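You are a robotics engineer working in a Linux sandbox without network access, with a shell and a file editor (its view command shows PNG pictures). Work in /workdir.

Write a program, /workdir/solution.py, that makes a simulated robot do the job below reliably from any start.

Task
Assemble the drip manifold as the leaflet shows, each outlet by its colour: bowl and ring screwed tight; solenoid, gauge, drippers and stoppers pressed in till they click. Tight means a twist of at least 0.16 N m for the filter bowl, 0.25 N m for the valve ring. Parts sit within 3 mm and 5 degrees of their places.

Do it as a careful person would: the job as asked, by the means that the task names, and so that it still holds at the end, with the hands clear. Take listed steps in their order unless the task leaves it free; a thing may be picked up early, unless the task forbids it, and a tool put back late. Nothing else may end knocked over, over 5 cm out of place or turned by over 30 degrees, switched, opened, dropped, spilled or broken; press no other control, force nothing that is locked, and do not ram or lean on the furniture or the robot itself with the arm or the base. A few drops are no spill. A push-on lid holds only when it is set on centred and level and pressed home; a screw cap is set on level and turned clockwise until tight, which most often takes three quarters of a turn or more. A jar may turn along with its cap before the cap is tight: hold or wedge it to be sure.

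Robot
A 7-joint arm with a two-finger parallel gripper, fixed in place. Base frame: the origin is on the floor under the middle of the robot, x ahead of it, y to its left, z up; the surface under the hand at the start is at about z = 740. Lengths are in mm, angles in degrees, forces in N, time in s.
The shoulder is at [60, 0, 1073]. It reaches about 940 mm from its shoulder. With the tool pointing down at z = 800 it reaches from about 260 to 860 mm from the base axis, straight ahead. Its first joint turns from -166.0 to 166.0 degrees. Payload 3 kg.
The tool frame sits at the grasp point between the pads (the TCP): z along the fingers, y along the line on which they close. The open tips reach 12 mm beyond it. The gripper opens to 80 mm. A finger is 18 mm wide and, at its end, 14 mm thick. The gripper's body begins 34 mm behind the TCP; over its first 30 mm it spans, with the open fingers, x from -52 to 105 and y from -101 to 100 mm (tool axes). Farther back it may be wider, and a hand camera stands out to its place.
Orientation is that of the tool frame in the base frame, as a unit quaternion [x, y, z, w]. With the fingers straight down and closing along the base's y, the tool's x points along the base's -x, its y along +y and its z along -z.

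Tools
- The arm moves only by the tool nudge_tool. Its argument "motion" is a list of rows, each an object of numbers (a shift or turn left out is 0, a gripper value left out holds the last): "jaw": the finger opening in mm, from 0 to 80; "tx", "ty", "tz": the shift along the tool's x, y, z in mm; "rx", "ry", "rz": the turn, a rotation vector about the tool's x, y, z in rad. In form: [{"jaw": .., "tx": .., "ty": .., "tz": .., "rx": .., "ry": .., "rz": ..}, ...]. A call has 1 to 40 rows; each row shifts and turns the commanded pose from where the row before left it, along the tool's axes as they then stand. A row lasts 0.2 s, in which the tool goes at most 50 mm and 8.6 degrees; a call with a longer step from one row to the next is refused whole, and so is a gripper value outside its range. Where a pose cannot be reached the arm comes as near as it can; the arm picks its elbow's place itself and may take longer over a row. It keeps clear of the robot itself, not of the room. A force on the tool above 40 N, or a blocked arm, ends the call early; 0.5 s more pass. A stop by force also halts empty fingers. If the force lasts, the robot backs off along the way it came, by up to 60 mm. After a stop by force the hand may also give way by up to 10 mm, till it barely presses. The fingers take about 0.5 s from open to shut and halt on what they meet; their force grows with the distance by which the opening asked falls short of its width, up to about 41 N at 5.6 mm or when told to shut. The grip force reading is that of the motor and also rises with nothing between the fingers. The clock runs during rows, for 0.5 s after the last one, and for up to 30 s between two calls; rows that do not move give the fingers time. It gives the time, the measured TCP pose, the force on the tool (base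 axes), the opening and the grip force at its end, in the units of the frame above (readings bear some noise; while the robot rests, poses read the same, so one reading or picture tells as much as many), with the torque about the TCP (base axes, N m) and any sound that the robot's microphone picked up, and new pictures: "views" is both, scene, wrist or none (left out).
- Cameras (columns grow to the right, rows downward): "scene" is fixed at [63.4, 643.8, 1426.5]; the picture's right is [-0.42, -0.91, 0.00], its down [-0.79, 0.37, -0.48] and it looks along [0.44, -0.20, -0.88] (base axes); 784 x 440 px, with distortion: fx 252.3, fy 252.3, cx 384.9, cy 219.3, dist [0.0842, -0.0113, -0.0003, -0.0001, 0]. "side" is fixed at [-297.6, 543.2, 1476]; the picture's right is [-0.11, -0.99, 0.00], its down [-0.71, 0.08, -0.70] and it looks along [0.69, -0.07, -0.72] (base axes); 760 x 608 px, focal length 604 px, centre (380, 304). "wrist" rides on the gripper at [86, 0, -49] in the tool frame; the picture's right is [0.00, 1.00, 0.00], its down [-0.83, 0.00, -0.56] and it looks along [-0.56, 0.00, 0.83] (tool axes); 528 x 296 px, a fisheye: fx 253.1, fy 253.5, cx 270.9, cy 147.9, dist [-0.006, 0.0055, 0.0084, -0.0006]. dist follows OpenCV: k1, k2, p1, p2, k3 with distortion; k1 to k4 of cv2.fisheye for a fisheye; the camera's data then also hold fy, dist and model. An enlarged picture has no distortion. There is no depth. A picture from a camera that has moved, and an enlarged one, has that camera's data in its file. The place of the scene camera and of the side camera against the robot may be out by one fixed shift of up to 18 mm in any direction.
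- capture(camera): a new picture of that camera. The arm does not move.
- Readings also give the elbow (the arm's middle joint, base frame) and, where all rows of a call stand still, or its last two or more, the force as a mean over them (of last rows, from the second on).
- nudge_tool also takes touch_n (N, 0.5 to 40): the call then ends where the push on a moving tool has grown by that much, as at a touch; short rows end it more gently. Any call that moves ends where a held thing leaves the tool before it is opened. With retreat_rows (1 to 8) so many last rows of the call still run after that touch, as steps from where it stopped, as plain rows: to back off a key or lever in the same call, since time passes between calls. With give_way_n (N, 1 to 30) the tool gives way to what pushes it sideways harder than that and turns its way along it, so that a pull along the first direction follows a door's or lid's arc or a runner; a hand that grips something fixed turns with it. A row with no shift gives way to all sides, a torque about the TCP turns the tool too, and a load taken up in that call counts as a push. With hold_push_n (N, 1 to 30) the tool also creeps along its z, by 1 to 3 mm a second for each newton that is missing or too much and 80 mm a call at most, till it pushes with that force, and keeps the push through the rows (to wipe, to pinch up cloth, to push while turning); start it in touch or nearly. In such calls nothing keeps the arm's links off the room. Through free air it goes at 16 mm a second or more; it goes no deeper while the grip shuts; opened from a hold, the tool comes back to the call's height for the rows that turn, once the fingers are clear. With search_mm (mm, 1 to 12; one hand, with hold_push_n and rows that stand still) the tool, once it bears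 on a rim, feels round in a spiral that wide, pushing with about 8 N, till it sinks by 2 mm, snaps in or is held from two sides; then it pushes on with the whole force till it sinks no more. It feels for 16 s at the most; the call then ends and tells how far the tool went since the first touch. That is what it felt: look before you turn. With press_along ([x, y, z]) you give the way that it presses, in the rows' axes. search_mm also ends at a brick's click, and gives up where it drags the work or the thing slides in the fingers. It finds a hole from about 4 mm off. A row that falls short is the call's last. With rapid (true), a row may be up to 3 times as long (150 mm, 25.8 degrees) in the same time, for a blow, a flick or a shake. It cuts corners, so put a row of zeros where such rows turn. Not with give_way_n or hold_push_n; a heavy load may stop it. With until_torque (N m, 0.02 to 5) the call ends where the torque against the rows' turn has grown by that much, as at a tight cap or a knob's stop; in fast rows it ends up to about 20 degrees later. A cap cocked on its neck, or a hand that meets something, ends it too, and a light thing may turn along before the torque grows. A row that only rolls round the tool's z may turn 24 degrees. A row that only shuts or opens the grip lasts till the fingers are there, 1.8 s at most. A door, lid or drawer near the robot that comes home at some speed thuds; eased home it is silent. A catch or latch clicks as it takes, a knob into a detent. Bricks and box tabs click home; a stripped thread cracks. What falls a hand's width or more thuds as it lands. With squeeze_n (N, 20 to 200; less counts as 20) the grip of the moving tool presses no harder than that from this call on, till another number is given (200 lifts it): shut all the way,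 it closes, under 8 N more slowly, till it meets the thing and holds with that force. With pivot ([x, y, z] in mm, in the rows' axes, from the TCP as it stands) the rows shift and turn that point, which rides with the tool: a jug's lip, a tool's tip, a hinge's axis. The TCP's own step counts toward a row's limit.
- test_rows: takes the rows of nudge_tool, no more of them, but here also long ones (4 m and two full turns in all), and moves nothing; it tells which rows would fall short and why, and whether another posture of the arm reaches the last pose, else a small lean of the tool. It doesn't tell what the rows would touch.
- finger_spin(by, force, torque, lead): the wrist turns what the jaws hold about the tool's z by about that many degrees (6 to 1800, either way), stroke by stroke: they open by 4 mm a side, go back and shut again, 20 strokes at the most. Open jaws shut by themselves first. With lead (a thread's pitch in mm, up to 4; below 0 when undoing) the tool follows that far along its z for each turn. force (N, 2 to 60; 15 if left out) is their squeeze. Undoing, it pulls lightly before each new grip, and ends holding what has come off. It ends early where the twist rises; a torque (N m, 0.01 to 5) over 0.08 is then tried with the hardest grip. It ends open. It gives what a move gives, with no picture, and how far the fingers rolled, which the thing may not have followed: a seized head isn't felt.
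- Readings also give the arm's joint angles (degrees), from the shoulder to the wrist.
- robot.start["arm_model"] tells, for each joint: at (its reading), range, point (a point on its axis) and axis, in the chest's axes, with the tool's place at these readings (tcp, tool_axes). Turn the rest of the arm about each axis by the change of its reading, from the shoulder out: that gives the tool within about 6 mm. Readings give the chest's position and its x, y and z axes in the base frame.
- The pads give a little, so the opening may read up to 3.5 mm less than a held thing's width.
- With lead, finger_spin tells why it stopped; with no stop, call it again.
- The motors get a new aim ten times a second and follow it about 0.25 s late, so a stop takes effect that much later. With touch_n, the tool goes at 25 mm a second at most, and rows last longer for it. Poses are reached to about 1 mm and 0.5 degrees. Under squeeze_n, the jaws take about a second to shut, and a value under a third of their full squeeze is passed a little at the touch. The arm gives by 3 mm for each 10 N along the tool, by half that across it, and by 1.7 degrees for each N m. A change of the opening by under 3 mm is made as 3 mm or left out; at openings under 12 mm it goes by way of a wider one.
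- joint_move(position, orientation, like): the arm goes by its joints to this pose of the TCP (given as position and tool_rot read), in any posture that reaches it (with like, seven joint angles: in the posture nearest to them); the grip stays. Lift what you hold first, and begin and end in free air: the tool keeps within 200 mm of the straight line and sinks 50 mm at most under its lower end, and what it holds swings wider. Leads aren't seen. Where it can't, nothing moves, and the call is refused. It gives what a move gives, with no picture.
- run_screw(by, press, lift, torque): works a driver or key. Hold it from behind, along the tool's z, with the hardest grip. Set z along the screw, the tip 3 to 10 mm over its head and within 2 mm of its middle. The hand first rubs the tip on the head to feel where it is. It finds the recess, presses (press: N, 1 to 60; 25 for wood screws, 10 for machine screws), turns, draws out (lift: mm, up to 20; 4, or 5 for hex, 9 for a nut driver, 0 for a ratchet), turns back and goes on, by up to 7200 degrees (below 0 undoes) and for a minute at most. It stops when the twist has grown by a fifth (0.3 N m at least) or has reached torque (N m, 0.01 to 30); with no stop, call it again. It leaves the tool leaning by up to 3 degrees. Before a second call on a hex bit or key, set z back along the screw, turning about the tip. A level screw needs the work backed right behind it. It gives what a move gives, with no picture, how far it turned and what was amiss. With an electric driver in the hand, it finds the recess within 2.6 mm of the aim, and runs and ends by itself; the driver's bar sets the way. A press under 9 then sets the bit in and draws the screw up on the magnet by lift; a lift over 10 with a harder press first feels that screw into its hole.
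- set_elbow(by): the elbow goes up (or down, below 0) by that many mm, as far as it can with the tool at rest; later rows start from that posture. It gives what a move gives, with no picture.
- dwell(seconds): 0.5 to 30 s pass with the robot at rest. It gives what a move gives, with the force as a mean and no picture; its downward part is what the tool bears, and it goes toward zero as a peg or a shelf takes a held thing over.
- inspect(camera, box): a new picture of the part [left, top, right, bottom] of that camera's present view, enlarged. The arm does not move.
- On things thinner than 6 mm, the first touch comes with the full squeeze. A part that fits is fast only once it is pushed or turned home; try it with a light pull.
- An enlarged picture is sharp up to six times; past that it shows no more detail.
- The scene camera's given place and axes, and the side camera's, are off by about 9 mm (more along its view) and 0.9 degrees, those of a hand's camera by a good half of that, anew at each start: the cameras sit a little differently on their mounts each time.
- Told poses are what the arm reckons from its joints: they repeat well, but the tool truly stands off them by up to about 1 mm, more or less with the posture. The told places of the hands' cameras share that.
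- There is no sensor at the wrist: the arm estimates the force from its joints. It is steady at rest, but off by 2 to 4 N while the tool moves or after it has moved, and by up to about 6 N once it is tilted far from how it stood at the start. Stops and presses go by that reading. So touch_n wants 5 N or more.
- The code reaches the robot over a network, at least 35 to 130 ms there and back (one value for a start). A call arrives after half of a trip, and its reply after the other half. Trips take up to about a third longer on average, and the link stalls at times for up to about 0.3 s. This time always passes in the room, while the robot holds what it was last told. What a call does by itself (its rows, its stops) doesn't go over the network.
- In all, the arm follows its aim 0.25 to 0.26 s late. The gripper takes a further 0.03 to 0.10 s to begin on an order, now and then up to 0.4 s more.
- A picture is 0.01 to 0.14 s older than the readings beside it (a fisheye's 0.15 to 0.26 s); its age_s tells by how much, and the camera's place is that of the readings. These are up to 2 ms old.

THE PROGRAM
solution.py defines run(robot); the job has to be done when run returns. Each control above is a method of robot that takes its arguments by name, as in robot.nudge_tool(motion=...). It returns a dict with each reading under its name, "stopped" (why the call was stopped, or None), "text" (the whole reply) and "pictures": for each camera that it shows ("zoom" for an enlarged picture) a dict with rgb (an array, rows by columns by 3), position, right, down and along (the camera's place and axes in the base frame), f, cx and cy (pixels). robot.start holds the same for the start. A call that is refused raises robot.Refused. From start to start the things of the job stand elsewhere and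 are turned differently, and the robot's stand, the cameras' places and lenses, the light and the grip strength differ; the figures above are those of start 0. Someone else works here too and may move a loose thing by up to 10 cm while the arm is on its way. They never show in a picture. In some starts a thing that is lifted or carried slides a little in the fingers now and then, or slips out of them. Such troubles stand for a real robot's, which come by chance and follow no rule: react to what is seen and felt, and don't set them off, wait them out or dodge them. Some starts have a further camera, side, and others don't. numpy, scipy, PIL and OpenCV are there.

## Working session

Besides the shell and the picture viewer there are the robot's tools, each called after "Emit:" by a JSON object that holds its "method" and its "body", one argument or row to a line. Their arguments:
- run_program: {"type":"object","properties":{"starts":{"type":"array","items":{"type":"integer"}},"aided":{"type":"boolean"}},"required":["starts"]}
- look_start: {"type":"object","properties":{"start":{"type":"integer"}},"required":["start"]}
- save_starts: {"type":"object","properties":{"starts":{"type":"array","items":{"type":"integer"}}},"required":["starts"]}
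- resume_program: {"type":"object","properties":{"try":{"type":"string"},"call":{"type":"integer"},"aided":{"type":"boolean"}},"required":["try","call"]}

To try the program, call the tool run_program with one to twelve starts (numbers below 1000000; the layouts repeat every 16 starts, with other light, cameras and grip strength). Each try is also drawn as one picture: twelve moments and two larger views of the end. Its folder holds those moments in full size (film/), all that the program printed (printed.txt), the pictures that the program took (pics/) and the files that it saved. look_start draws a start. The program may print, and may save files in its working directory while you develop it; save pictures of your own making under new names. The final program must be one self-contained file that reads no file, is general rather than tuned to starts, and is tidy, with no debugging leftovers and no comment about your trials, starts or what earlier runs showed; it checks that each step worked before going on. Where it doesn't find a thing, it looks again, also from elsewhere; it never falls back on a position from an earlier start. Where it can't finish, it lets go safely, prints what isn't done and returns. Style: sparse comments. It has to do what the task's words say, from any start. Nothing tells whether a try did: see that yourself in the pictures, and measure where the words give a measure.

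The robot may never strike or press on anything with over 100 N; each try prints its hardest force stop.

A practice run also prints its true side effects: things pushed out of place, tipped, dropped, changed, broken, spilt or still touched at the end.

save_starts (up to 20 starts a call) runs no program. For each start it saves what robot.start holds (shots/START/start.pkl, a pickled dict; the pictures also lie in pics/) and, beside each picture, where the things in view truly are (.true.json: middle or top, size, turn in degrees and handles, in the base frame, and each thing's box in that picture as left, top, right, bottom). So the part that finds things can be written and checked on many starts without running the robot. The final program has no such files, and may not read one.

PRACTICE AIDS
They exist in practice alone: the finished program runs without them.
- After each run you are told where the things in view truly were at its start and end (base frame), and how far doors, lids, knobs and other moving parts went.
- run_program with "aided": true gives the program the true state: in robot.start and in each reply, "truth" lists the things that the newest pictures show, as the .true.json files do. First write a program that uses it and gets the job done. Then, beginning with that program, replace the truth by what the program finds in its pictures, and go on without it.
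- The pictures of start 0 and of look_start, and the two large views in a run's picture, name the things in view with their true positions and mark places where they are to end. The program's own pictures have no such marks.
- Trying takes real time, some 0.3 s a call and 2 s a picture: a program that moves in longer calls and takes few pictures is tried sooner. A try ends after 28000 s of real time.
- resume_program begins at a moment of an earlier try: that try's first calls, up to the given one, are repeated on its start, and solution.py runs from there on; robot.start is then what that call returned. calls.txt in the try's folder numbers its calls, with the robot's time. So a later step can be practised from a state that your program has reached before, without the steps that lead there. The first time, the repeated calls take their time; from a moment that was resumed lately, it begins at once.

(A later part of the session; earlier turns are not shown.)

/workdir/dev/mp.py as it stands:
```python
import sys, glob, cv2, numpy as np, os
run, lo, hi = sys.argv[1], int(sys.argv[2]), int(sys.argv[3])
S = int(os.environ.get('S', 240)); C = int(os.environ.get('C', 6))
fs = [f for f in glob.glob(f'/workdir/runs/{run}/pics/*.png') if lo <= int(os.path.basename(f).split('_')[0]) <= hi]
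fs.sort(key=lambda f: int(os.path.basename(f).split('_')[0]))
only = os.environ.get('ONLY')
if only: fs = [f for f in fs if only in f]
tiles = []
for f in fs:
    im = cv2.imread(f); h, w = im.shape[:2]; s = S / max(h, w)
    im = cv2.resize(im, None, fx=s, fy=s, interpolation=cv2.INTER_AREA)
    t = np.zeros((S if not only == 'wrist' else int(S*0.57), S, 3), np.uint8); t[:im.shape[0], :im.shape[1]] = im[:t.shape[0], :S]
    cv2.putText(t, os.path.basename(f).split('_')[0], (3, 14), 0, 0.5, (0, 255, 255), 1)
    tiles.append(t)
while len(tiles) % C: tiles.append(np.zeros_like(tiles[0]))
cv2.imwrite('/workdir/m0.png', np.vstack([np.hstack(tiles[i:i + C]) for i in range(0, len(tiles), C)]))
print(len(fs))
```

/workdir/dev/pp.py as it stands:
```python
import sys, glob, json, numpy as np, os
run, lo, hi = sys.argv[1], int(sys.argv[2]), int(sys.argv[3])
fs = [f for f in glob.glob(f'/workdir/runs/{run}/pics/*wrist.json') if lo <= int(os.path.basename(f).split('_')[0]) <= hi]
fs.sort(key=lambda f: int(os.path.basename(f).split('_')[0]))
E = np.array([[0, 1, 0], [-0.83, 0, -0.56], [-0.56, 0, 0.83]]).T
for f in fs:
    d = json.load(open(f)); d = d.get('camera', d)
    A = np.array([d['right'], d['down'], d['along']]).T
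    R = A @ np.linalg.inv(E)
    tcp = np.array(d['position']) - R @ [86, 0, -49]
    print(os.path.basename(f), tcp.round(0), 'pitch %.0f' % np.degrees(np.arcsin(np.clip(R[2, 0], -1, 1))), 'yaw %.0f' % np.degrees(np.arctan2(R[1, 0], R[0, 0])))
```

View /workdir/m0.png

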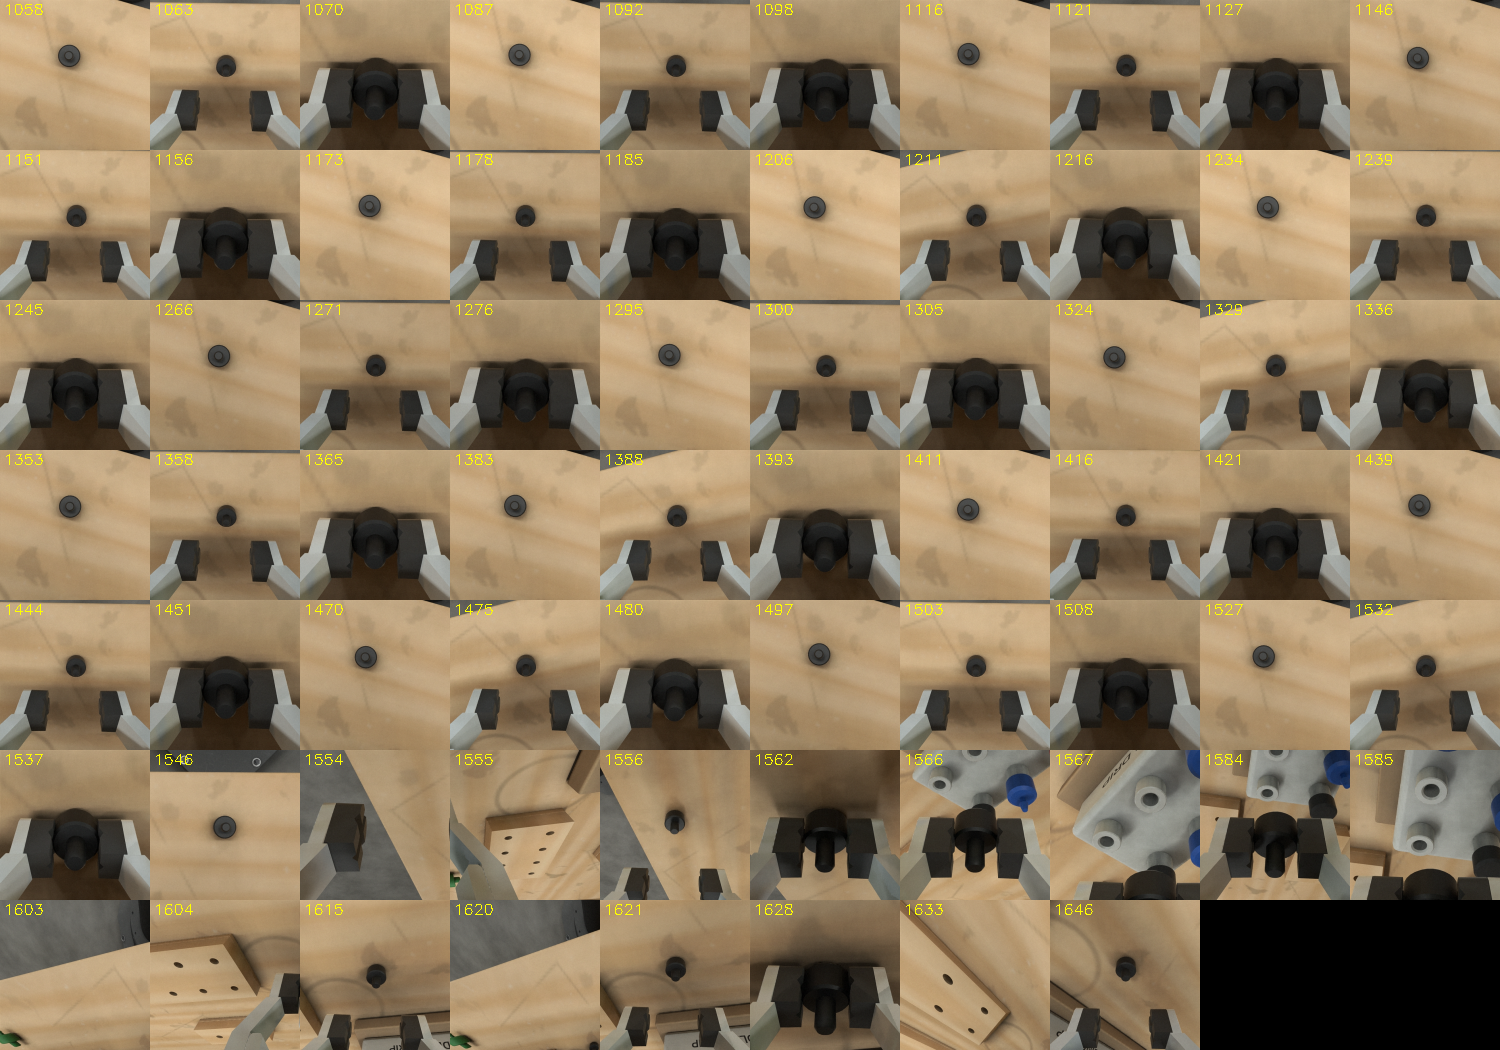

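```bash
cd /workdir/runs/; for r in 026_start202 026_start211; do echo $r; python3 /workdir/dev/pp.py $r 600 1000 | tr '\n' ';'; echo; done; cat /workdir/dev/dbg.py
```

```text
026_start202
613_wrist.json [280. 236. 817.] pitch 44 yaw -37;653_wrist.json [252. 375. 821.] pitch -0 yaw -135;699_wrist.json [374. 124. 815.] pitch -0 yaw -158;713_wrist.json [301. 285. 815.] pitch 0 yaw 80;729_wrist.json [300. 282. 818.] pitch 45 yaw 79;772_wrist.json [611. 362. 815.] pitch -0 yaw -122;788_wrist.json [301. 287. 814.] pitch -0 yaw -160;803_wrist.json [297. 288. 817.] pitch 45 yaw 20;843_wrist.json [584. 191. 821.] pitch -0 yaw -0;886_wrist.json [540. 224. 815.] pitch -0 yaw -86;897_wrist.json [615. 181. 815.] pitch -0 yaw -102;916_wrist.json [616. 179. 818.] pitch 45 yaw 79;937_wrist.json [455. 365. 955.] pitch 30 yaw -105;941_wrist.json [421. 345. 955.] pitch 30 yaw -15;944_wrist.json [ 27. 593. 995.] pitch 30 yaw -74;947_wrist.json [229. 408. 995.] pitch 30 yaw -114;950_wrist.json [413. 225. 994.] pitch 30 yaw -115;954_wrist.json [598.  42. 994.] pitch 30 yaw -115;959_wrist.json [757. 220. 994.] pitch 30 yaw -75;964_wrist.json [572. 404. 995.] pitch 30 yaw -75;971_wrist.json [388. 587. 994.] pitch 30 yaw -75;977_wrist.json [226. 685. 988.] pitch 10 yaw -75;982_wrist.json [-80. 708. 994.] pitch 30 yaw -175;989_wrist.json [103. 534. 994.] pitch 30 yaw -155;993_wrist.json [287. 350. 995.] pitch 29 yaw -155;996_wrist.json [472. 167. 994.] pitch 30 yaw -155;1000_wrist.json [650. 328. 995.] pitch 29 yaw 165;
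026_start211
608_wrist.json [ 375. -113.  817.] pitch 45 yaw 10;651_wrist.json [ 662. -141.  817.] pitch 45 yaw 107;692_wrist.json [ 338. -202.  817.] pitch 45 yaw 24;706_wrist.json [ 363. -215.  955.] pitch 30 yaw 150;710_wrist.json [ 326. -226.  955.] pitch 30 yaw 60;714_wrist.json [ 381. -332.  817.] pitch 45 yaw 106;725_wrist.json [ 308. -366.  817.] pitch 45 yaw 45;763_wrist.json [459.  64. 821.] pitch -0 yaw -180;810_wrist.json [648. -37. 817.] pitch 20 yaw -169;827_wrist.json [391. 270. 817.] pitch 20 yaw -171;843_wrist.json [392. 267. 817.] pitch 45 yaw 100;887_wrist.json [456. 520. 994.] pitch 30 yaw 160;890_wrist.json [456. 260. 994.] pitch 30 yaw 160;894_wrist.json [456.  -0. 994.] pitch 30 yaw 160;897_wrist.json [ 455. -260.  995.] pitch 30 yaw 160;901_wrist.json [ 694. -273.  994.] pitch 30 yaw 120;907_wrist.json [702.  -8. 994.] pitch 30 yaw 140;915_wrist.json [702. 253. 995.] pitch 30 yaw 140;920_wrist.json [584. 565. 973.] pitch -0 yaw 160;926_wrist.json [458. 464. 994.] pitch 30 yaw 180;930_wrist.json [456. 212. 995.] pitch 30 yaw -160;933_wrist.json [456. -56. 994.] pitch 30 yaw -180;936_wrist.json [ 455. -325.  994.] pitch 30 yaw 160;940_wrist.json [ 663. -323.  994.] pitch 20 yaw -160;946_wrist.json [705. -49. 994.] pitch 30 yaw -160;955_wrist.json [706. 194. 995.] pitch 30 yaw 160;959_wrist.json [623. 441. 987.] pitch 10 yaw -160;964_wrist.json [451. 349. 995.] pitch 30 yaw -140;967_wrist.json [455.  81. 994.] pitch 30 yaw -160;970_wrist.json [ 455. -178.  994.] pitch 30 yaw -160;974_wrist.json [ 454. -438.  994.] pitch 30 yaw -160;978_wrist.json [ 693. -426.  994.] pitch 30 yaw -120;982_wrist.json [ 694. -165.  995.] pitch 30 yaw -120;989_wrist.json [694.  94. 994.] pitch 30 yaw -120;994_wrist.json [673. 316. 995.] pitch 20 yaw -120;998_wrist.json [456.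 520. 995.] pitch 30 yaw 160;


# ---- DEBUG
import re as _re, time as _time, pickle as _pickle, traceback as _tb
np.set_printoptions(precision=1, suppress=True, linewidth=200)
_log = open('log.txt', 'w')
def say(*a): print(*a, file=_log, flush=True)
def _brief(r):
    keep = [l for l in r['text'].split('\n') if not _re.match(r'(tool_rot|elbow|chest|joints allow|joint angles|stopped|truth)', l)]
    return '; '.join(keep).replace('contact_', '').replace('gripper_', '').replace('position', 'p').replace('mean force', 'mf').replace('grip_force', 'g').replace('time: ', 't')
_call = Arm.call
def _logged(self, control, **a):
    s = _call(self, control, **a)
    if (s and 'torque' not in s and 'search_mm' not in a) or (self.reply.get('heard') and 'snap' not in str(self.reply['heard'])):
        say('    CALL', control[0], len(a.get('motion', [])), _brief(self.reply)[:200], '|', (s or '')[:200])
    return s
Arm.call = _logged
_pics = open('pics.pkl', 'wb'); _n = [0]; _fit = [None]; _truth = [None]
class _Spy:
    def __init__(self, robot): self._robot = robot
    def __getattr__(self, name):
        thing = getattr(self._robot, name)
        if name not in ('capture', 'inspect'): return thing
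        def spied(**a):
            r = thing(**a); t = r.get('truth'); _truth[0] = t['things'] if isinstance(t, dict) else t
            return r
        return spied
_picture = Arm.picture
def _kept(self, point=None, size=None):
    v = _picture(self, point, size); f = _fit[0]; b = f.bench
    pic = dict(v.picture); pic['rgb'] = cv2.imencode('.jpg', np.ascontiguousarray(pic['rgb']), [cv2.IMWRITE_JPEG_QUALITY, 98, cv2.IMWRITE_JPEG_SAMPLING_FACTOR, cv2.IMWRITE_JPEG_SAMPLING_FACTOR_444])[1]
    P = lambda p: p and (p.kind.name, p.foot, p.axis, p.score, p.sight)
    F = lambda f: f and (f.x, f.y, f.yaw, f.z)
    _pickle.dump(dict(picture=pic, position=self.position, rot=self.rot, joints=self.joints, opening=self.opening, mount=self.mount, gain=self.gain, time=self.reply['time'], point=point, truth=_truth[0],
                      held=P(self.held), frame=F(b.frame), leaflet=F(b.leaflet), loose=[P(p) for p in b.loose], fitted=[P(p) for p in b.fitted], racks=b.racks.astype(np.float16), trodden=np.array(b.trodden, np.float16),
                      why='<'.join(s.name for s in _tb.extract_stack()[-2:-7:-1])), _pics); _pics.flush()
    v.number = _n[0]; _n[0] += 1
    return v
Arm.picture = _kept
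_init = Fitter.__init__
def _noted(self, robot):
    _fit[0] = self; spy = _Spy(robot)
    if RESUME: spy.start = _pickle.load(open(f'/workdir/shots/{RESUME[0].split("start")[1]}/start.pkl', 'rb'))
    _init(self, spy)
    if RESUME: self.arm.read(robot.start)
Fitter.__init__ = _noted
RESUME = None
_prepare = Fitter.prepare
def _resumed(self):
    if not RESUME: return _prepare(self)
    with open(f'/workdir/runs/{RESUME[0]}/pics.pkl', 'rb') as f:
        for _ in range(RESUME[1] + 1): p = _pickle.load(f)
    K = {k.name: k for k in KINDS}; PP = lambda t: Part(K[t[0]], *t[1:]); a, b = self.arm, self.bench
    a.mount, a.gain, b.frame, b.leaflet, b.racks = p['mount'], p['gain'], Frame(*p['frame']), Frame(*p['leaflet']), p['racks'].astype(float)
    b.loose, b.fitted = [PP(t) for t in p['loose']], [PP(t) for t in p['fitted']]
    b.trodden = list(p['trodden'].astype(float)) if 'trodden' in p else [q.middle for q in b.loose]
    colours = 'green red blue black red blue black green'.split()
    return (FIRST_STEPS + [Step(FITTINGS[c], o, 55, 'press') for c, o in zip(colours, OUTLETS)])[len(b.fitted):][:RESUME[2]]
Fitter.prepare = _resumed
DROP = 0
_pick = Fitter.pick; _dropped = set()
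def _clumsy(self, part, grasp):
    _pick(self, part, grasp); arm = self.arm; n = len(self.bench.fitted)
    if DROP and n not in _dropped and n < DROP:
        _dropped.add(n); rng = np.random.default_rng(int(abs(arm.position).sum() * 10))
        arm.glide(arm.pose.raised(25)); spin = [rng.uniform(-.5, .5), rng.uniform(-.35, .7), 0]
        arm.line(Pose(arm.position, arm.rot @ turn(spin))); arm.jaws(80); arm.nudge([row()] * 3); arm.line(Pose(arm.position, grasp.pose.rot)); arm.jaws(0)
        raise Trouble('TEST DROP')
Fitter.pick = _clumsy
_learn = Bench.learn
def _told(self, view, place):
    best = _learn(self, view, place)
    if best and _truth[0] and DROP:
        T = [t for t in _truth[0] if 'centre' in t and length((np.array(t['centre']) - best.middle)[:2]) < 15]
        if not T or abs(T[0].get('tilt', 0) - best.tilt) > 10: say('    WRONG?', best.kind.name, round(best.tilt), [(t['name'], t.get('tilt')) for t in T], view.number)
    return best
Bench.learn = _told
_run = run
def run(robot):
    try: _run(robot)
    except Exception: say(_tb.format_exc()); raise
    finally: say('END t', _fit[0].arm.reply['time'], 'pics', _n[0], 'cpu %.0f' % _time.process_time(), 'fitted', len(_fit[0].bench.fitted))
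```

View /workdir/runs/026_start202/film.png

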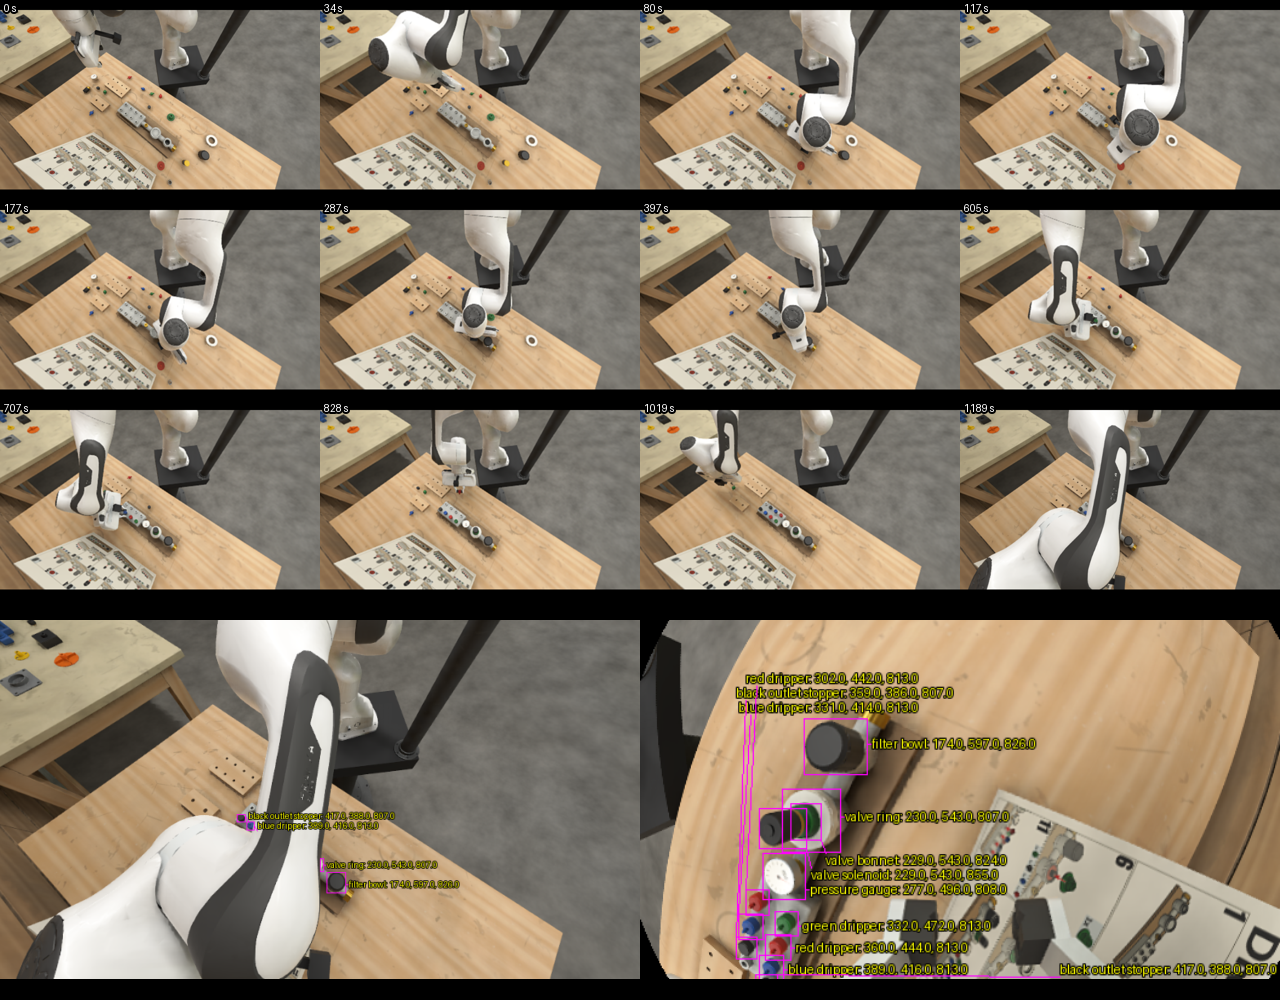

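```bash
cd /workdir/runs/; C=8 S=190 python3 /workdir/dev/mp.py 026_start202 916 943; cp /workdir/m0.png /workdir/m1.png; C=8 S=190 python3 /workdir/dev/mp.py 026_start211 692 735;  python3 - <<'EOF'
import cv2, numpy as np
cv2.imwrite('/workdir/m0.png', np.vstack([cv2.imread('/workdir/m1.png'), cv2.imread('/workdir/m0.png')]))
EOF
sed -n 855,900p 026_start202/calls.txt | tr '\n' ';'; echo; sed -n 655,700p 026_start211/calls.txt | tr '\n' ';'; grep -h -A3 -B6 "left the\|slip\|fell\|thud" 020_start129/log.txt | cut -c1-330 | head -40
```

```text
9
16
855 1022.6 s joint_move;856 1023.4 s nudge_tool;857 1023.5 s capture;858 1023.6 s inspect;859 1023.8 s inspect;860 1023.9 s inspect;861 1024.4 s inspect;862 1026.9 s nudge_tool;863 1027.9 s nudge_tool;864 1028.9 s nudge_tool;865 1029.7 s nudge_tool;866 1030.5 s nudge_tool;867 1031.5 s nudge_tool;868 1031.6 s inspect;869 1033.1 s nudge_tool;870 1036.7 s joint_move;871 1038.7 s joint_move;872 1039.9 s nudge_tool;873 1040.9 s nudge_tool;874 1042.5 s nudge_tool;875 1045.1 s joint_move;876 1045.9 s nudge_tool;877 1046.0 s capture;878 1046.1 s inspect;879 1048.5 s joint_move;880 1049.3 s nudge_tool;881 1049.5 s capture;882 1052.9 s joint_move;883 1054.5 s nudge_tool;884 1054.6 s capture;885 1056.8 s joint_move;886 1057.5 s nudge_tool;887 1057.6 s capture;888 1059.6 s joint_move;889 1060.4 s nudge_tool;890 1060.5 s capture;891 1060.6 s inspect;892 1062.7 s joint_move;893 1063.5 s nudge_tool;894 1063.6 s capture;895 1063.7 s inspect;896 1063.9 s inspect;897 1066.3 s joint_move;898 1067.1 s nudge_tool;899 1067.2 s capture;900 1067.3 s inspect;
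655 769.1 s joint_move;656 769.9 s nudge_tool;657 769.9 s capture;658 771.5 s nudge_tool;659 773.8 s joint_move;660 774.5 s nudge_tool;661 774.6 s capture;662 774.7 s inspect;663 774.8 s inspect;664 775.1 s inspect;665 775.2 s inspect;666 776.4 s nudge_tool;667 777.4 s nudge_tool;668 779.0 s nudge_tool;669 780.5 s nudge_tool;670 782.1 s joint_move;671 782.9 s nudge_tool;672 782.9 s capture;673 783.0 s inspect;674 783.2 s inspect;675 783.9 s inspect;676 786.4 s nudge_tool;677 787.4 s nudge_tool;678 788.2 s nudge_tool;679 789.0 s nudge_tool;680 789.9 s nudge_tool;681 790.0 s inspect;682 791.5 s nudge_tool;683 797.9 s joint_move;684 798.9 s nudge_tool;685 799.0 s inspect;686 799.7 s inspect;687 801.5 s nudge_tool;688 802.5 s nudge_tool;689 803.5 s nudge_tool;690 804.6 s nudge_tool;691 805.8 s nudge_tool;692 807.0 s nudge_tool;693 808.1 s nudge_tool;694 809.3 s nudge_tool;695 814.2 s nudge_tool;696 815.3 s nudge_tool;697 816.5 s nudge_tool;698 817.7 s nudge_tool;699 818.8 s nudge_tool;700 820.0 s nudge_tool;    learn [-218. -134.] [('green dripper', 91, 0.88), ('green dripper', 90, 0.67)] 199
 pick green dripper [-216.4 -134.5    9.9] tilt 91 pitch 45 cost 1.1 t 1109.9
    learn [ -66. -283.] [] 201
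    learn [-216. -134.] [('green dripper', 90, 0.78), ('green dripper', 90, 0.77), ('green dripper', 90, 0.64)] 202
  seen [ 0.4 -0.2 -0.1] 0.5
  in hand [ 9.4  0.  19.5] w 18.7 203
    CALL j 0 t1127.3; p: [437.5, 162.0, 978.8]; force: [0.2, -2.5, -2.7]; moment: [0.05, 0.28, 0.06]; width: 0.0; g: 28.7; heard: thud | the held thing left the tool; the commanded pose is now the measured one
  TROUBLE the arm didn't get there: the held thing left the tool; the commanded pose is now the measured one t 1127.3
    CALL n 3 t1128.5; p: [436.4, 164.2, 980.0]; force: [-1.8, 1.0, -1.8]; mf: [-1.75, 1.29, -1.68]; moment: [-0.02, -0.1, -0.1]; width: 0.0; g: 28.1; heard: thud, thud | 
  LOST at [-175.8 -115.2  240. ]
    learn [-313. -274.] [('gauge', 90, 0.2), ('gauge', 47, 0.13), ('spring', 90, 0.1)] 206
    learn [-428.  229.] [('valve ring', 90, 0.45), ('gauge', 47, 0.2), ('gauge', 47, 0.15)] 208
```

View /workdir/m0.png

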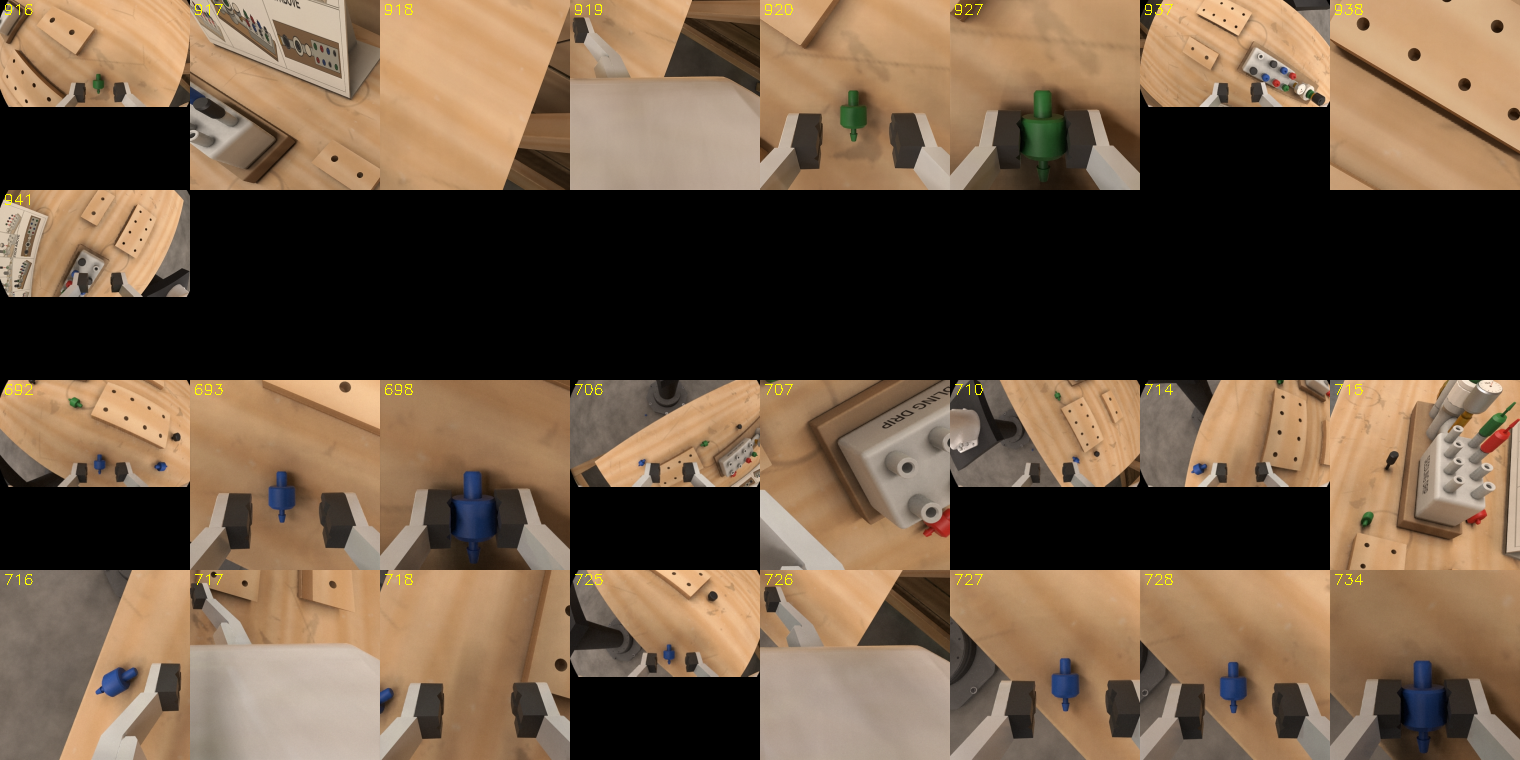

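```bash
cd /workdir/runs/; for f in 01[5-9]*/log.txt 02[03]*/log.txt; do if grep -q "left the tool" $f; then echo "## $f"; grep -B12 -A22 "left the tool" $f | grep -v "learn.*\[\]" | grep " pick \|left the tool; the commanded pose is now the measured one$\|LOST\|^==" | cut -c1-200; fi; done 2>/dev/null | head -150
```

```text
## 017_start49/log.txt
== valve ring t 325.6
 pick valve ring [-400.1 -139.9    9. ] tilt 0 pitch 0 cost 0.1 t 325.6
    CALL j 0 t341.2; p: [410.8, 389.3, 852.0]; force: [0.0, 0.3, 0.8]; moment: [0.09, 0.04, 0.07]; width: 0.0; g: 28.4 | the held thing left the tool; the commanded pose is now the measured one
  LOST at [-400.5 -139.7  112.1]
 pick valve ring [-410.4  -87.1    9. ] tilt 0 pitch 0 cost 0.1 t 351.4
## 017_start51/log.txt
    CALL n 30 t235.4; p: [549.8, 251.5, 837.7]; force: [0.2, 2.6, 0.3]; moment: [-0.07, -0.11, 0.06]; width: 0.0; g: 24.8 | stopped in row 13: the held thing left the tool; the commanded pose is now t
## 017_start62/log.txt
== green dripper t 1025.3
 pick green dripper [  46.1 -103.7    9.9] tilt 89 pitch 37 cost 4.0 t 1025.3
    CALL n 4 t1041.9; p: [390.7, 238.4, 812.8]; force: [1.6, -1.4, -2.3]; moment: [0.5, -0.16, -0.13]; width: 0.0; g: 22.0 | stopped in row 4: the held thing left the tool; the commanded pose is now t
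  LOST at [  47.4 -104.5   72.8]
 pick green dripper [ 126.7 -143.3   10. ] tilt 90 pitch 0 cost 5.4 t 1052.6
 pick green dripper [  49.  -133.4    9.9] tilt 90 pitch 45 cost 2.3 t 1082.0
## 018_start74/log.txt
 pick bonnet [-193.9 -138.8   16.1] tilt 0 pitch 0 cost 0.3 t 734.1
  LOST at [-194.2 -139.1  105.8]
 pick bonnet [-166.3 -169.2   16.4] tilt 116 pitch 53 cost 13.5 t 765.0
    CALL j 0 t794.2; p: [89.5, 430.9, 826.9]; force: [0.1, 0.7, 1.7]; moment: [0.05, -0.21, 0.04]; width: 0.0; g: 32.3 | the held thing left the tool; the commanded pose is now the measured one
  LOST at [-199.4 -180.2   87. ]
 pick bonnet [ -92.3 -178.5   16.4] tilt 117 pitch 53 cost 9.9 t 805.8
 pick bonnet [-179.8 -163.3   16. ] tilt 0 pitch 0 cost 0.4 t 846.9
## 020_start128/log.txt
== red dripper t 826.3
 pick red dripper [   5.2 -164.8    9.9] tilt 90 pitch 40 cost 2.5 t 826.3
    CALL j 0 t844.7; p: [333.0, 312.1, 886.6]; force: [-1.0, -0.2, 0.8]; moment: [0.11, -0.16, 0.02]; width: 0.0; g: 29.2; heard: thud | the held thing left the tool; the commanded pose is now the mea
  LOST at [  -0.3 -141.6  146.2]
 pick red dripper [ -33.2 -125.9   10. ] tilt 90 pitch 45 cost 1.8 t 854.3
== blue dripper t 906.1
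## 020_start129/log.txt
 pick green dripper [-216.4 -134.5    9.9] tilt 91 pitch 45 cost 1.1 t 1109.9
    CALL j 0 t1127.3; p: [437.5, 162.0, 978.8]; force: [0.2, -2.5, -2.7]; moment: [0.05, 0.28, 0.06]; width: 0.0; g: 28.7; heard: thud | the held thing left the tool; the commanded pose is now the mea
  LOST at [-175.8 -115.2  240. ]
## 020_start134/log.txt
== filter bowl t 104.2
 pick filter bowl [-468.3  100.8   23.5] tilt 0 pitch 0 cost 0.1 t 104.2
    CALL n 4 t118.0; p: [652.4, 408.1, 832.2]; force: [-1.4, 0.4, 0.2]; moment: [-0.02, -0.15, -0.02]; width: 0.0; g: 29.6 | stopped in row 4: the held thing left the tool; the commanded pose is now t
  LOST at [-468.4  102.3   92.7]
 pick filter bowl [-476.4   92.4   23.5] tilt 0 pitch 0 cost 0.1 t 131.9
## 020_start136/log.txt
 pick blue dripper [-158.8 -165.3    9.9] tilt 90 pitch 45 cost 0.8 t 844.3
    CALL j 0 t862.7; p: [438.0, 398.4, 925.9]; force: [1.8, -2.2, -0.2]; moment: [0.22, -0.04, 0.03]; width: 0.0; g: 26.4; heard: thud | the held thing left the tool; the commanded pose is now the mea
  LOST at [ -84.1 -106.2  186.6]
 pick blue dripper [-211.9 -162.3   10. ] tilt 90 pitch 45 cost 2.4 t 870.3
== black stopper t 920.8
 pick black stopper [ -55.9 -131.6   11.7] tilt 0 pitch 0 cost 0.2 t 920.8
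## 020_start137/log.txt
== diaphragm t 215.4
 pick diaphragm [-447.8   27.9    8.9] tilt 1 pitch 0 cost 0.2 t 215.4
    CALL n 4 t231.6; p: [138.4, 755.8, 823.9]; force: [-0.3, -0.6, 0.2]; moment: [-0.06, -0.07, 0.15]; width: 0.0; g: 28.9 | stopped in row 4: the held thing left the tool; the commanded pose is now t
    CALL n 3 t232.2; p: [138.5, 755.8, 823.8]; force: [-0.3, -0.8, 0.1]; mf: [-0.3, -0.75, 0.08]; moment: [-0.03, -0.07, 0.13]; width: 0.0; g: 28.6 | stopped in row 1: the held thing left the tool; th
  LOST at [-447.7   28.    84. ]
 pick diaphragm [-445.7   23.8    8.9] tilt 0 pitch 0 cost 0.2 t 244.7
== spring t 282.4
 pick spring [-604.5  -72.8    9. ] tilt 0 pitch -12 cost 0.4 t 282.4
## 023_start140/log.txt
 pick red dripper [  47.1 -162.1    9.9] tilt 89 pitch 45 cost 1.1 t 670.5
    CALL j 0 t686.8; p: [566.6, -213.9, 886.6]; force: [-1.1, 0.8, -0.6]; moment: [-0.09, -0.1, 0.09]; width: 0.0; g: 24.8; heard: thud | the held thing left the tool; the commanded pose is now the me
  LOST at [105.6 -82.1 147.1]
 pick red dripper [  55.4 -112.6   10. ] tilt 89 pitch 45 cost 2.7 t 698.4
## 023_start148/log.txt
== red dripper t 877.6
 pick red dripper [ 106.3 -101.6    9.9] tilt 90 pitch -10 cost 5.9 t 877.6
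    CALL n 2 t902.0; p: [476.8, 182.7, 772.4]; force: [-1.2, 0.2, 1.5]; moment: [-0.01, -0.08, 0.14]; width: 0.0; g: 24.0 | stopped in row 2: the held thing left the tool; the commanded pose is now th
  LOST at [  46.3 -132.6   32.8]
 pick red dripper [  54.2 -131.1   10. ] tilt 90 pitch 45 cost 1.4 t 915.9
== blue dripper t 960.3
 pick blue dripper [145.2  -6.6   9.9] tilt 90 pitch 28 cost 7.9 t 960.3
## 023_start153/log.txt
== gauge t 560.5
 pick gauge [101.1  97.8  17.5] tilt 0 pitch 0 cost 0.3 t 560.5
    CALL n 4 t575.0; p: [571.2, 416.8, 829.1]; force: [1.7, -1.0, -0.8]; moment: [-0.08, 0.12, -0.08]; width: 0.0; g: 24.1 | stopped in row 4: the held thing left the tool; the commanded pose is now t
  LOST at [100.5  99.1  89. ]
 pick gauge [147.7  98.2  17.5] tilt 180 pitch 33 cost 29.4 t 585.8
 pick gauge [154.9  99.4  14.9] tilt 47 pitch -10 cost 11.2 t 598.8
## 023_start157/log.txt
== filter bowl t 103.0
 pick filter bowl [-236.6 -135.8   23.5] tilt 0 pitch 0 cost 0.3 t 103.0
    CALL n 1 t119.6; p: [204.4, 453.4, 837.3]; force: [0.2, 1.8, 1.2]; moment: [-0.31, 0.06, 0.16]; width: 0.0; g: 28.1 | stopped in row 1: the held thing left the tool; the commanded pose is now the 
  LOST at [-236.6 -135.4   97.7]
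 pick filter bowl [-195.6 -112.6   21.5] tilt 89 pitch -10 cost 11.1 t 130.3
 pick filter bowl [-176.9 -139.7   23.5] tilt 0 pitch 0 cost 0.5 t 171.8
 pick solenoid [-158.1 -132.9   13.4] tilt 91 pitch 45 cost 0.9 t 600.4
    CALL j 0 t620.0; p: [309.2, 410.8, 900.6]; force: [3.8, -0.3, -1.1]; moment: [0.12, 0.14, 0.06]; width: 0.0; g: 29.5; heard: thud | the held thing left the tool; the commanded pose is now the meas
  LOST at [-133.5  -92.6  160.6]
 pick solenoid [-256.  -195.1   13.4] tilt 91 pitch 45 cost 0.5 t 630.5
== gauge t 681.8
 pick gauge [ 362.5 -117.8   17.4] tilt 1 pitch 0 cost 0.1 t 681.8
```

```bash
cd /workdir/dev; cat data2.py sub.py mk.sh; grep -n "DBG" p6_plan.py p6b_grasp.py p8_job.py | cut -c1-220
```

```text
from data import *
KN={k.name:k for k in KINDS}
def load(run):
    out=[]
    with open(f'/workdir/runs/{run}/pics.pkl','rb') as f:
        while True:
            try: out.append(pickle.load(f))
            except EOFError: return out
def PP(t): return t and Part(KN[t[0]],*t[1:])
def V(P,i):
    p=dict(P[i]); p['picture']=dict(p['picture'],rgb=cv2.imdecode(p['picture']['rgb'],1)); v=view_of(p); v.number=i; v.pose=Pose(p['position'],p['rot']); v.held=PP(p['held']); v.point=p['point']
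    b=v.bench=Bench(); b.frame=p['frame'] and Frame(*p['frame']); b.leaflet=p['leaflet'] and Frame(*p['leaflet']); b.loose=[PP(t) for t in p['loose']]; b.fitted=[PP(t) for t in p['fitted']]; b.racks=p['racks'].astype(float)
    return v
def draw(v,parts=(),label=None,cols=((0,255,255),(255,0,255),(255,255,0))):
    im=bgr(v)
    for p,c in zip(parts,cols):
        for u in contour(v,p)[1]: cv2.circle(im,tuple(map(int,u*8-4)),6,c,-1,cv2.LINE_AA,3)
    cv2.putText(im,str(v.number if label is None else label),(5,22),0,.7,(255,255,255),2); return im
def handler(run,P,i):
    from mock import Mock
    v=V(P,i); r=Mock(int(run.split('start')[1])%16); r.p,r.R,r.q=P[i]['position'],P[i]['rot'],P[i]['joints']; a=Arm(r); a.read(r.rep()); v.bench.trodden=list(P[i]['trodden'].astype(float))
    return Handler(a,v.bench),v
files={f:open(f).read() for f in "p1_core.py p2a_model.py p2b_parts.py p3_arm.py p4a_manifold.py p4b_parts.py p4c_bench.py p4d_track.py p5_arm.py p6_plan.py p6b_grasp.py p7_look.py p8_job.py dbg.py".split()}
def sub(a,b):
    hit=[f for f,s in files.items() if a in s]
    assert len(hit)==1 and files[hit[0]].count(a)==1,(a,hit)
    files[hit[0]]=files[hit[0]].replace(a,b)
def save():
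    for f,s in files.items(): open(f,'w').write(s)
cd /workdir/dev
P="p1_core.py p2a_model.py p2b_parts.py p3_arm.py p4a_manifold.py p4b_parts.py p4c_bench.py p4d_track.py p5_arm.py p6_plan.py p6b_grasp.py p7_look.py p8_job.py"
cat $P > lib.py; printf '\ndef say(*a): pass\n' >> lib.py
cat $P | grep -v '# DBG$' > final.py
cat $P dbg.py > debug.py
p6_plan.py:119:        say('    learn', self.frame.local(place)[:2].round(), [(p.kind.name, round(p.tilt), round(float(p.score), 2)) for p in found[:3]], view.number)  # DBG
p6_plan.py:209:            say('    refused', splits, np.degrees(self.arm.joints).round(), np.degrees(stop.joints).round())  # DBG
p8_job.py:49:        say(' pick', part.kind.name, bench.frame.local(part.middle), 'tilt %.0f pitch %.0f cost %.1f' % (part.tilt, np.degrees(np.arcsin(grasp.pose.rot[2, 0])), grasp.pose.cost), 't', arm.reply['time'])  # D
p8_job.py:66:        say('  seen', seen.middle - part.middle, '%.1f' % angle_between(seen.axis, part.axis))  # DBG
p8_job.py:74:        say(' PULL OUT', part.kind.name, self.bench.frame.local(part.middle), 'tilt %.0f score %.2f' % (part.tilt, part.score))  # DBG
p8_job.py:91:        say('  in hand', held.foot, 'w %.1f' % arm.opening, _n[0] - 1)  # DBG
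p8_job.py:116:        say('  parked', self.bench.frame.local(part.middle), 'tilt %.0f' % part.tilt)  # DBG
p8_job.py:136:        say('  port', bench.frame.local(frame.world(own.top)) - own.top, support, len(ports), view.number)  # DBG
p8_job.py:158:        say('  aim yaw %.0f cost %.1f lift %.0f' % (wrap(bearing(rot[:, 0]) - frame.yaw), goal.cost, height - step.seat), np.degrees(arm.joints).round())  # DBG
p8_job.py:181:            say('     sink %.1f' % (arm.position[2] - goal.position[2]), (arm.position - goal.position)[:2], arm.force - rest, arm.reply.get('heard', '')) if (arm.force - rest)[2] > 3 or left < 4 else None 
p8_job.py:196:            say('  SEARCH %.1f' % left)  # DBG
p8_job.py:199:            say('   found', arm.position - goal.position, (arm.position - goal.position) @ Frame(0, 0, bearing(arm.rot[:, 0])).axes)  # DBG
p8_job.py:237:                say('   twists', twists)  # DBG
p8_job.py:239:        say('   twists?', twists)  # DBG
p8_job.py:259:        say('  screw from %.1f' % (arm.position[2] - centre[2]), first, last)  # DBG
p8_job.py:264:                say('   turned %.0f left %.1f' % (self.turned, arm.position[2] - centre[2]), stopped, arm.force, arm.reply['moment'][2], arm.opening)  # DBG
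p8_job.py:315:            say('  TAMP', self.sink(pose.raised(-3), 31, rest))  # DBG
p8_job.py:325:        say('  RETAKE', step.kind.name)  # DBG
p8_job.py:346:                say('  home?', seen.foot - home.foot, 'tilt %.1f score %.2f agree %.2f' % (seen.tilt, seen.score, Patch(view, step.kind, seen.middle).agreement(seen)), view.number)  # DBG
p8_job.py:381:            say('  LOST at', self.bench.frame.local(place))  # DBG
p8_job.py:385:        say('==', step.kind.name, 't', self.arm.reply['time'])  # DBG
p8_job.py:398:                say('  TROUBLE', trouble, 't', self.arm.reply['time'])  # DBG
```

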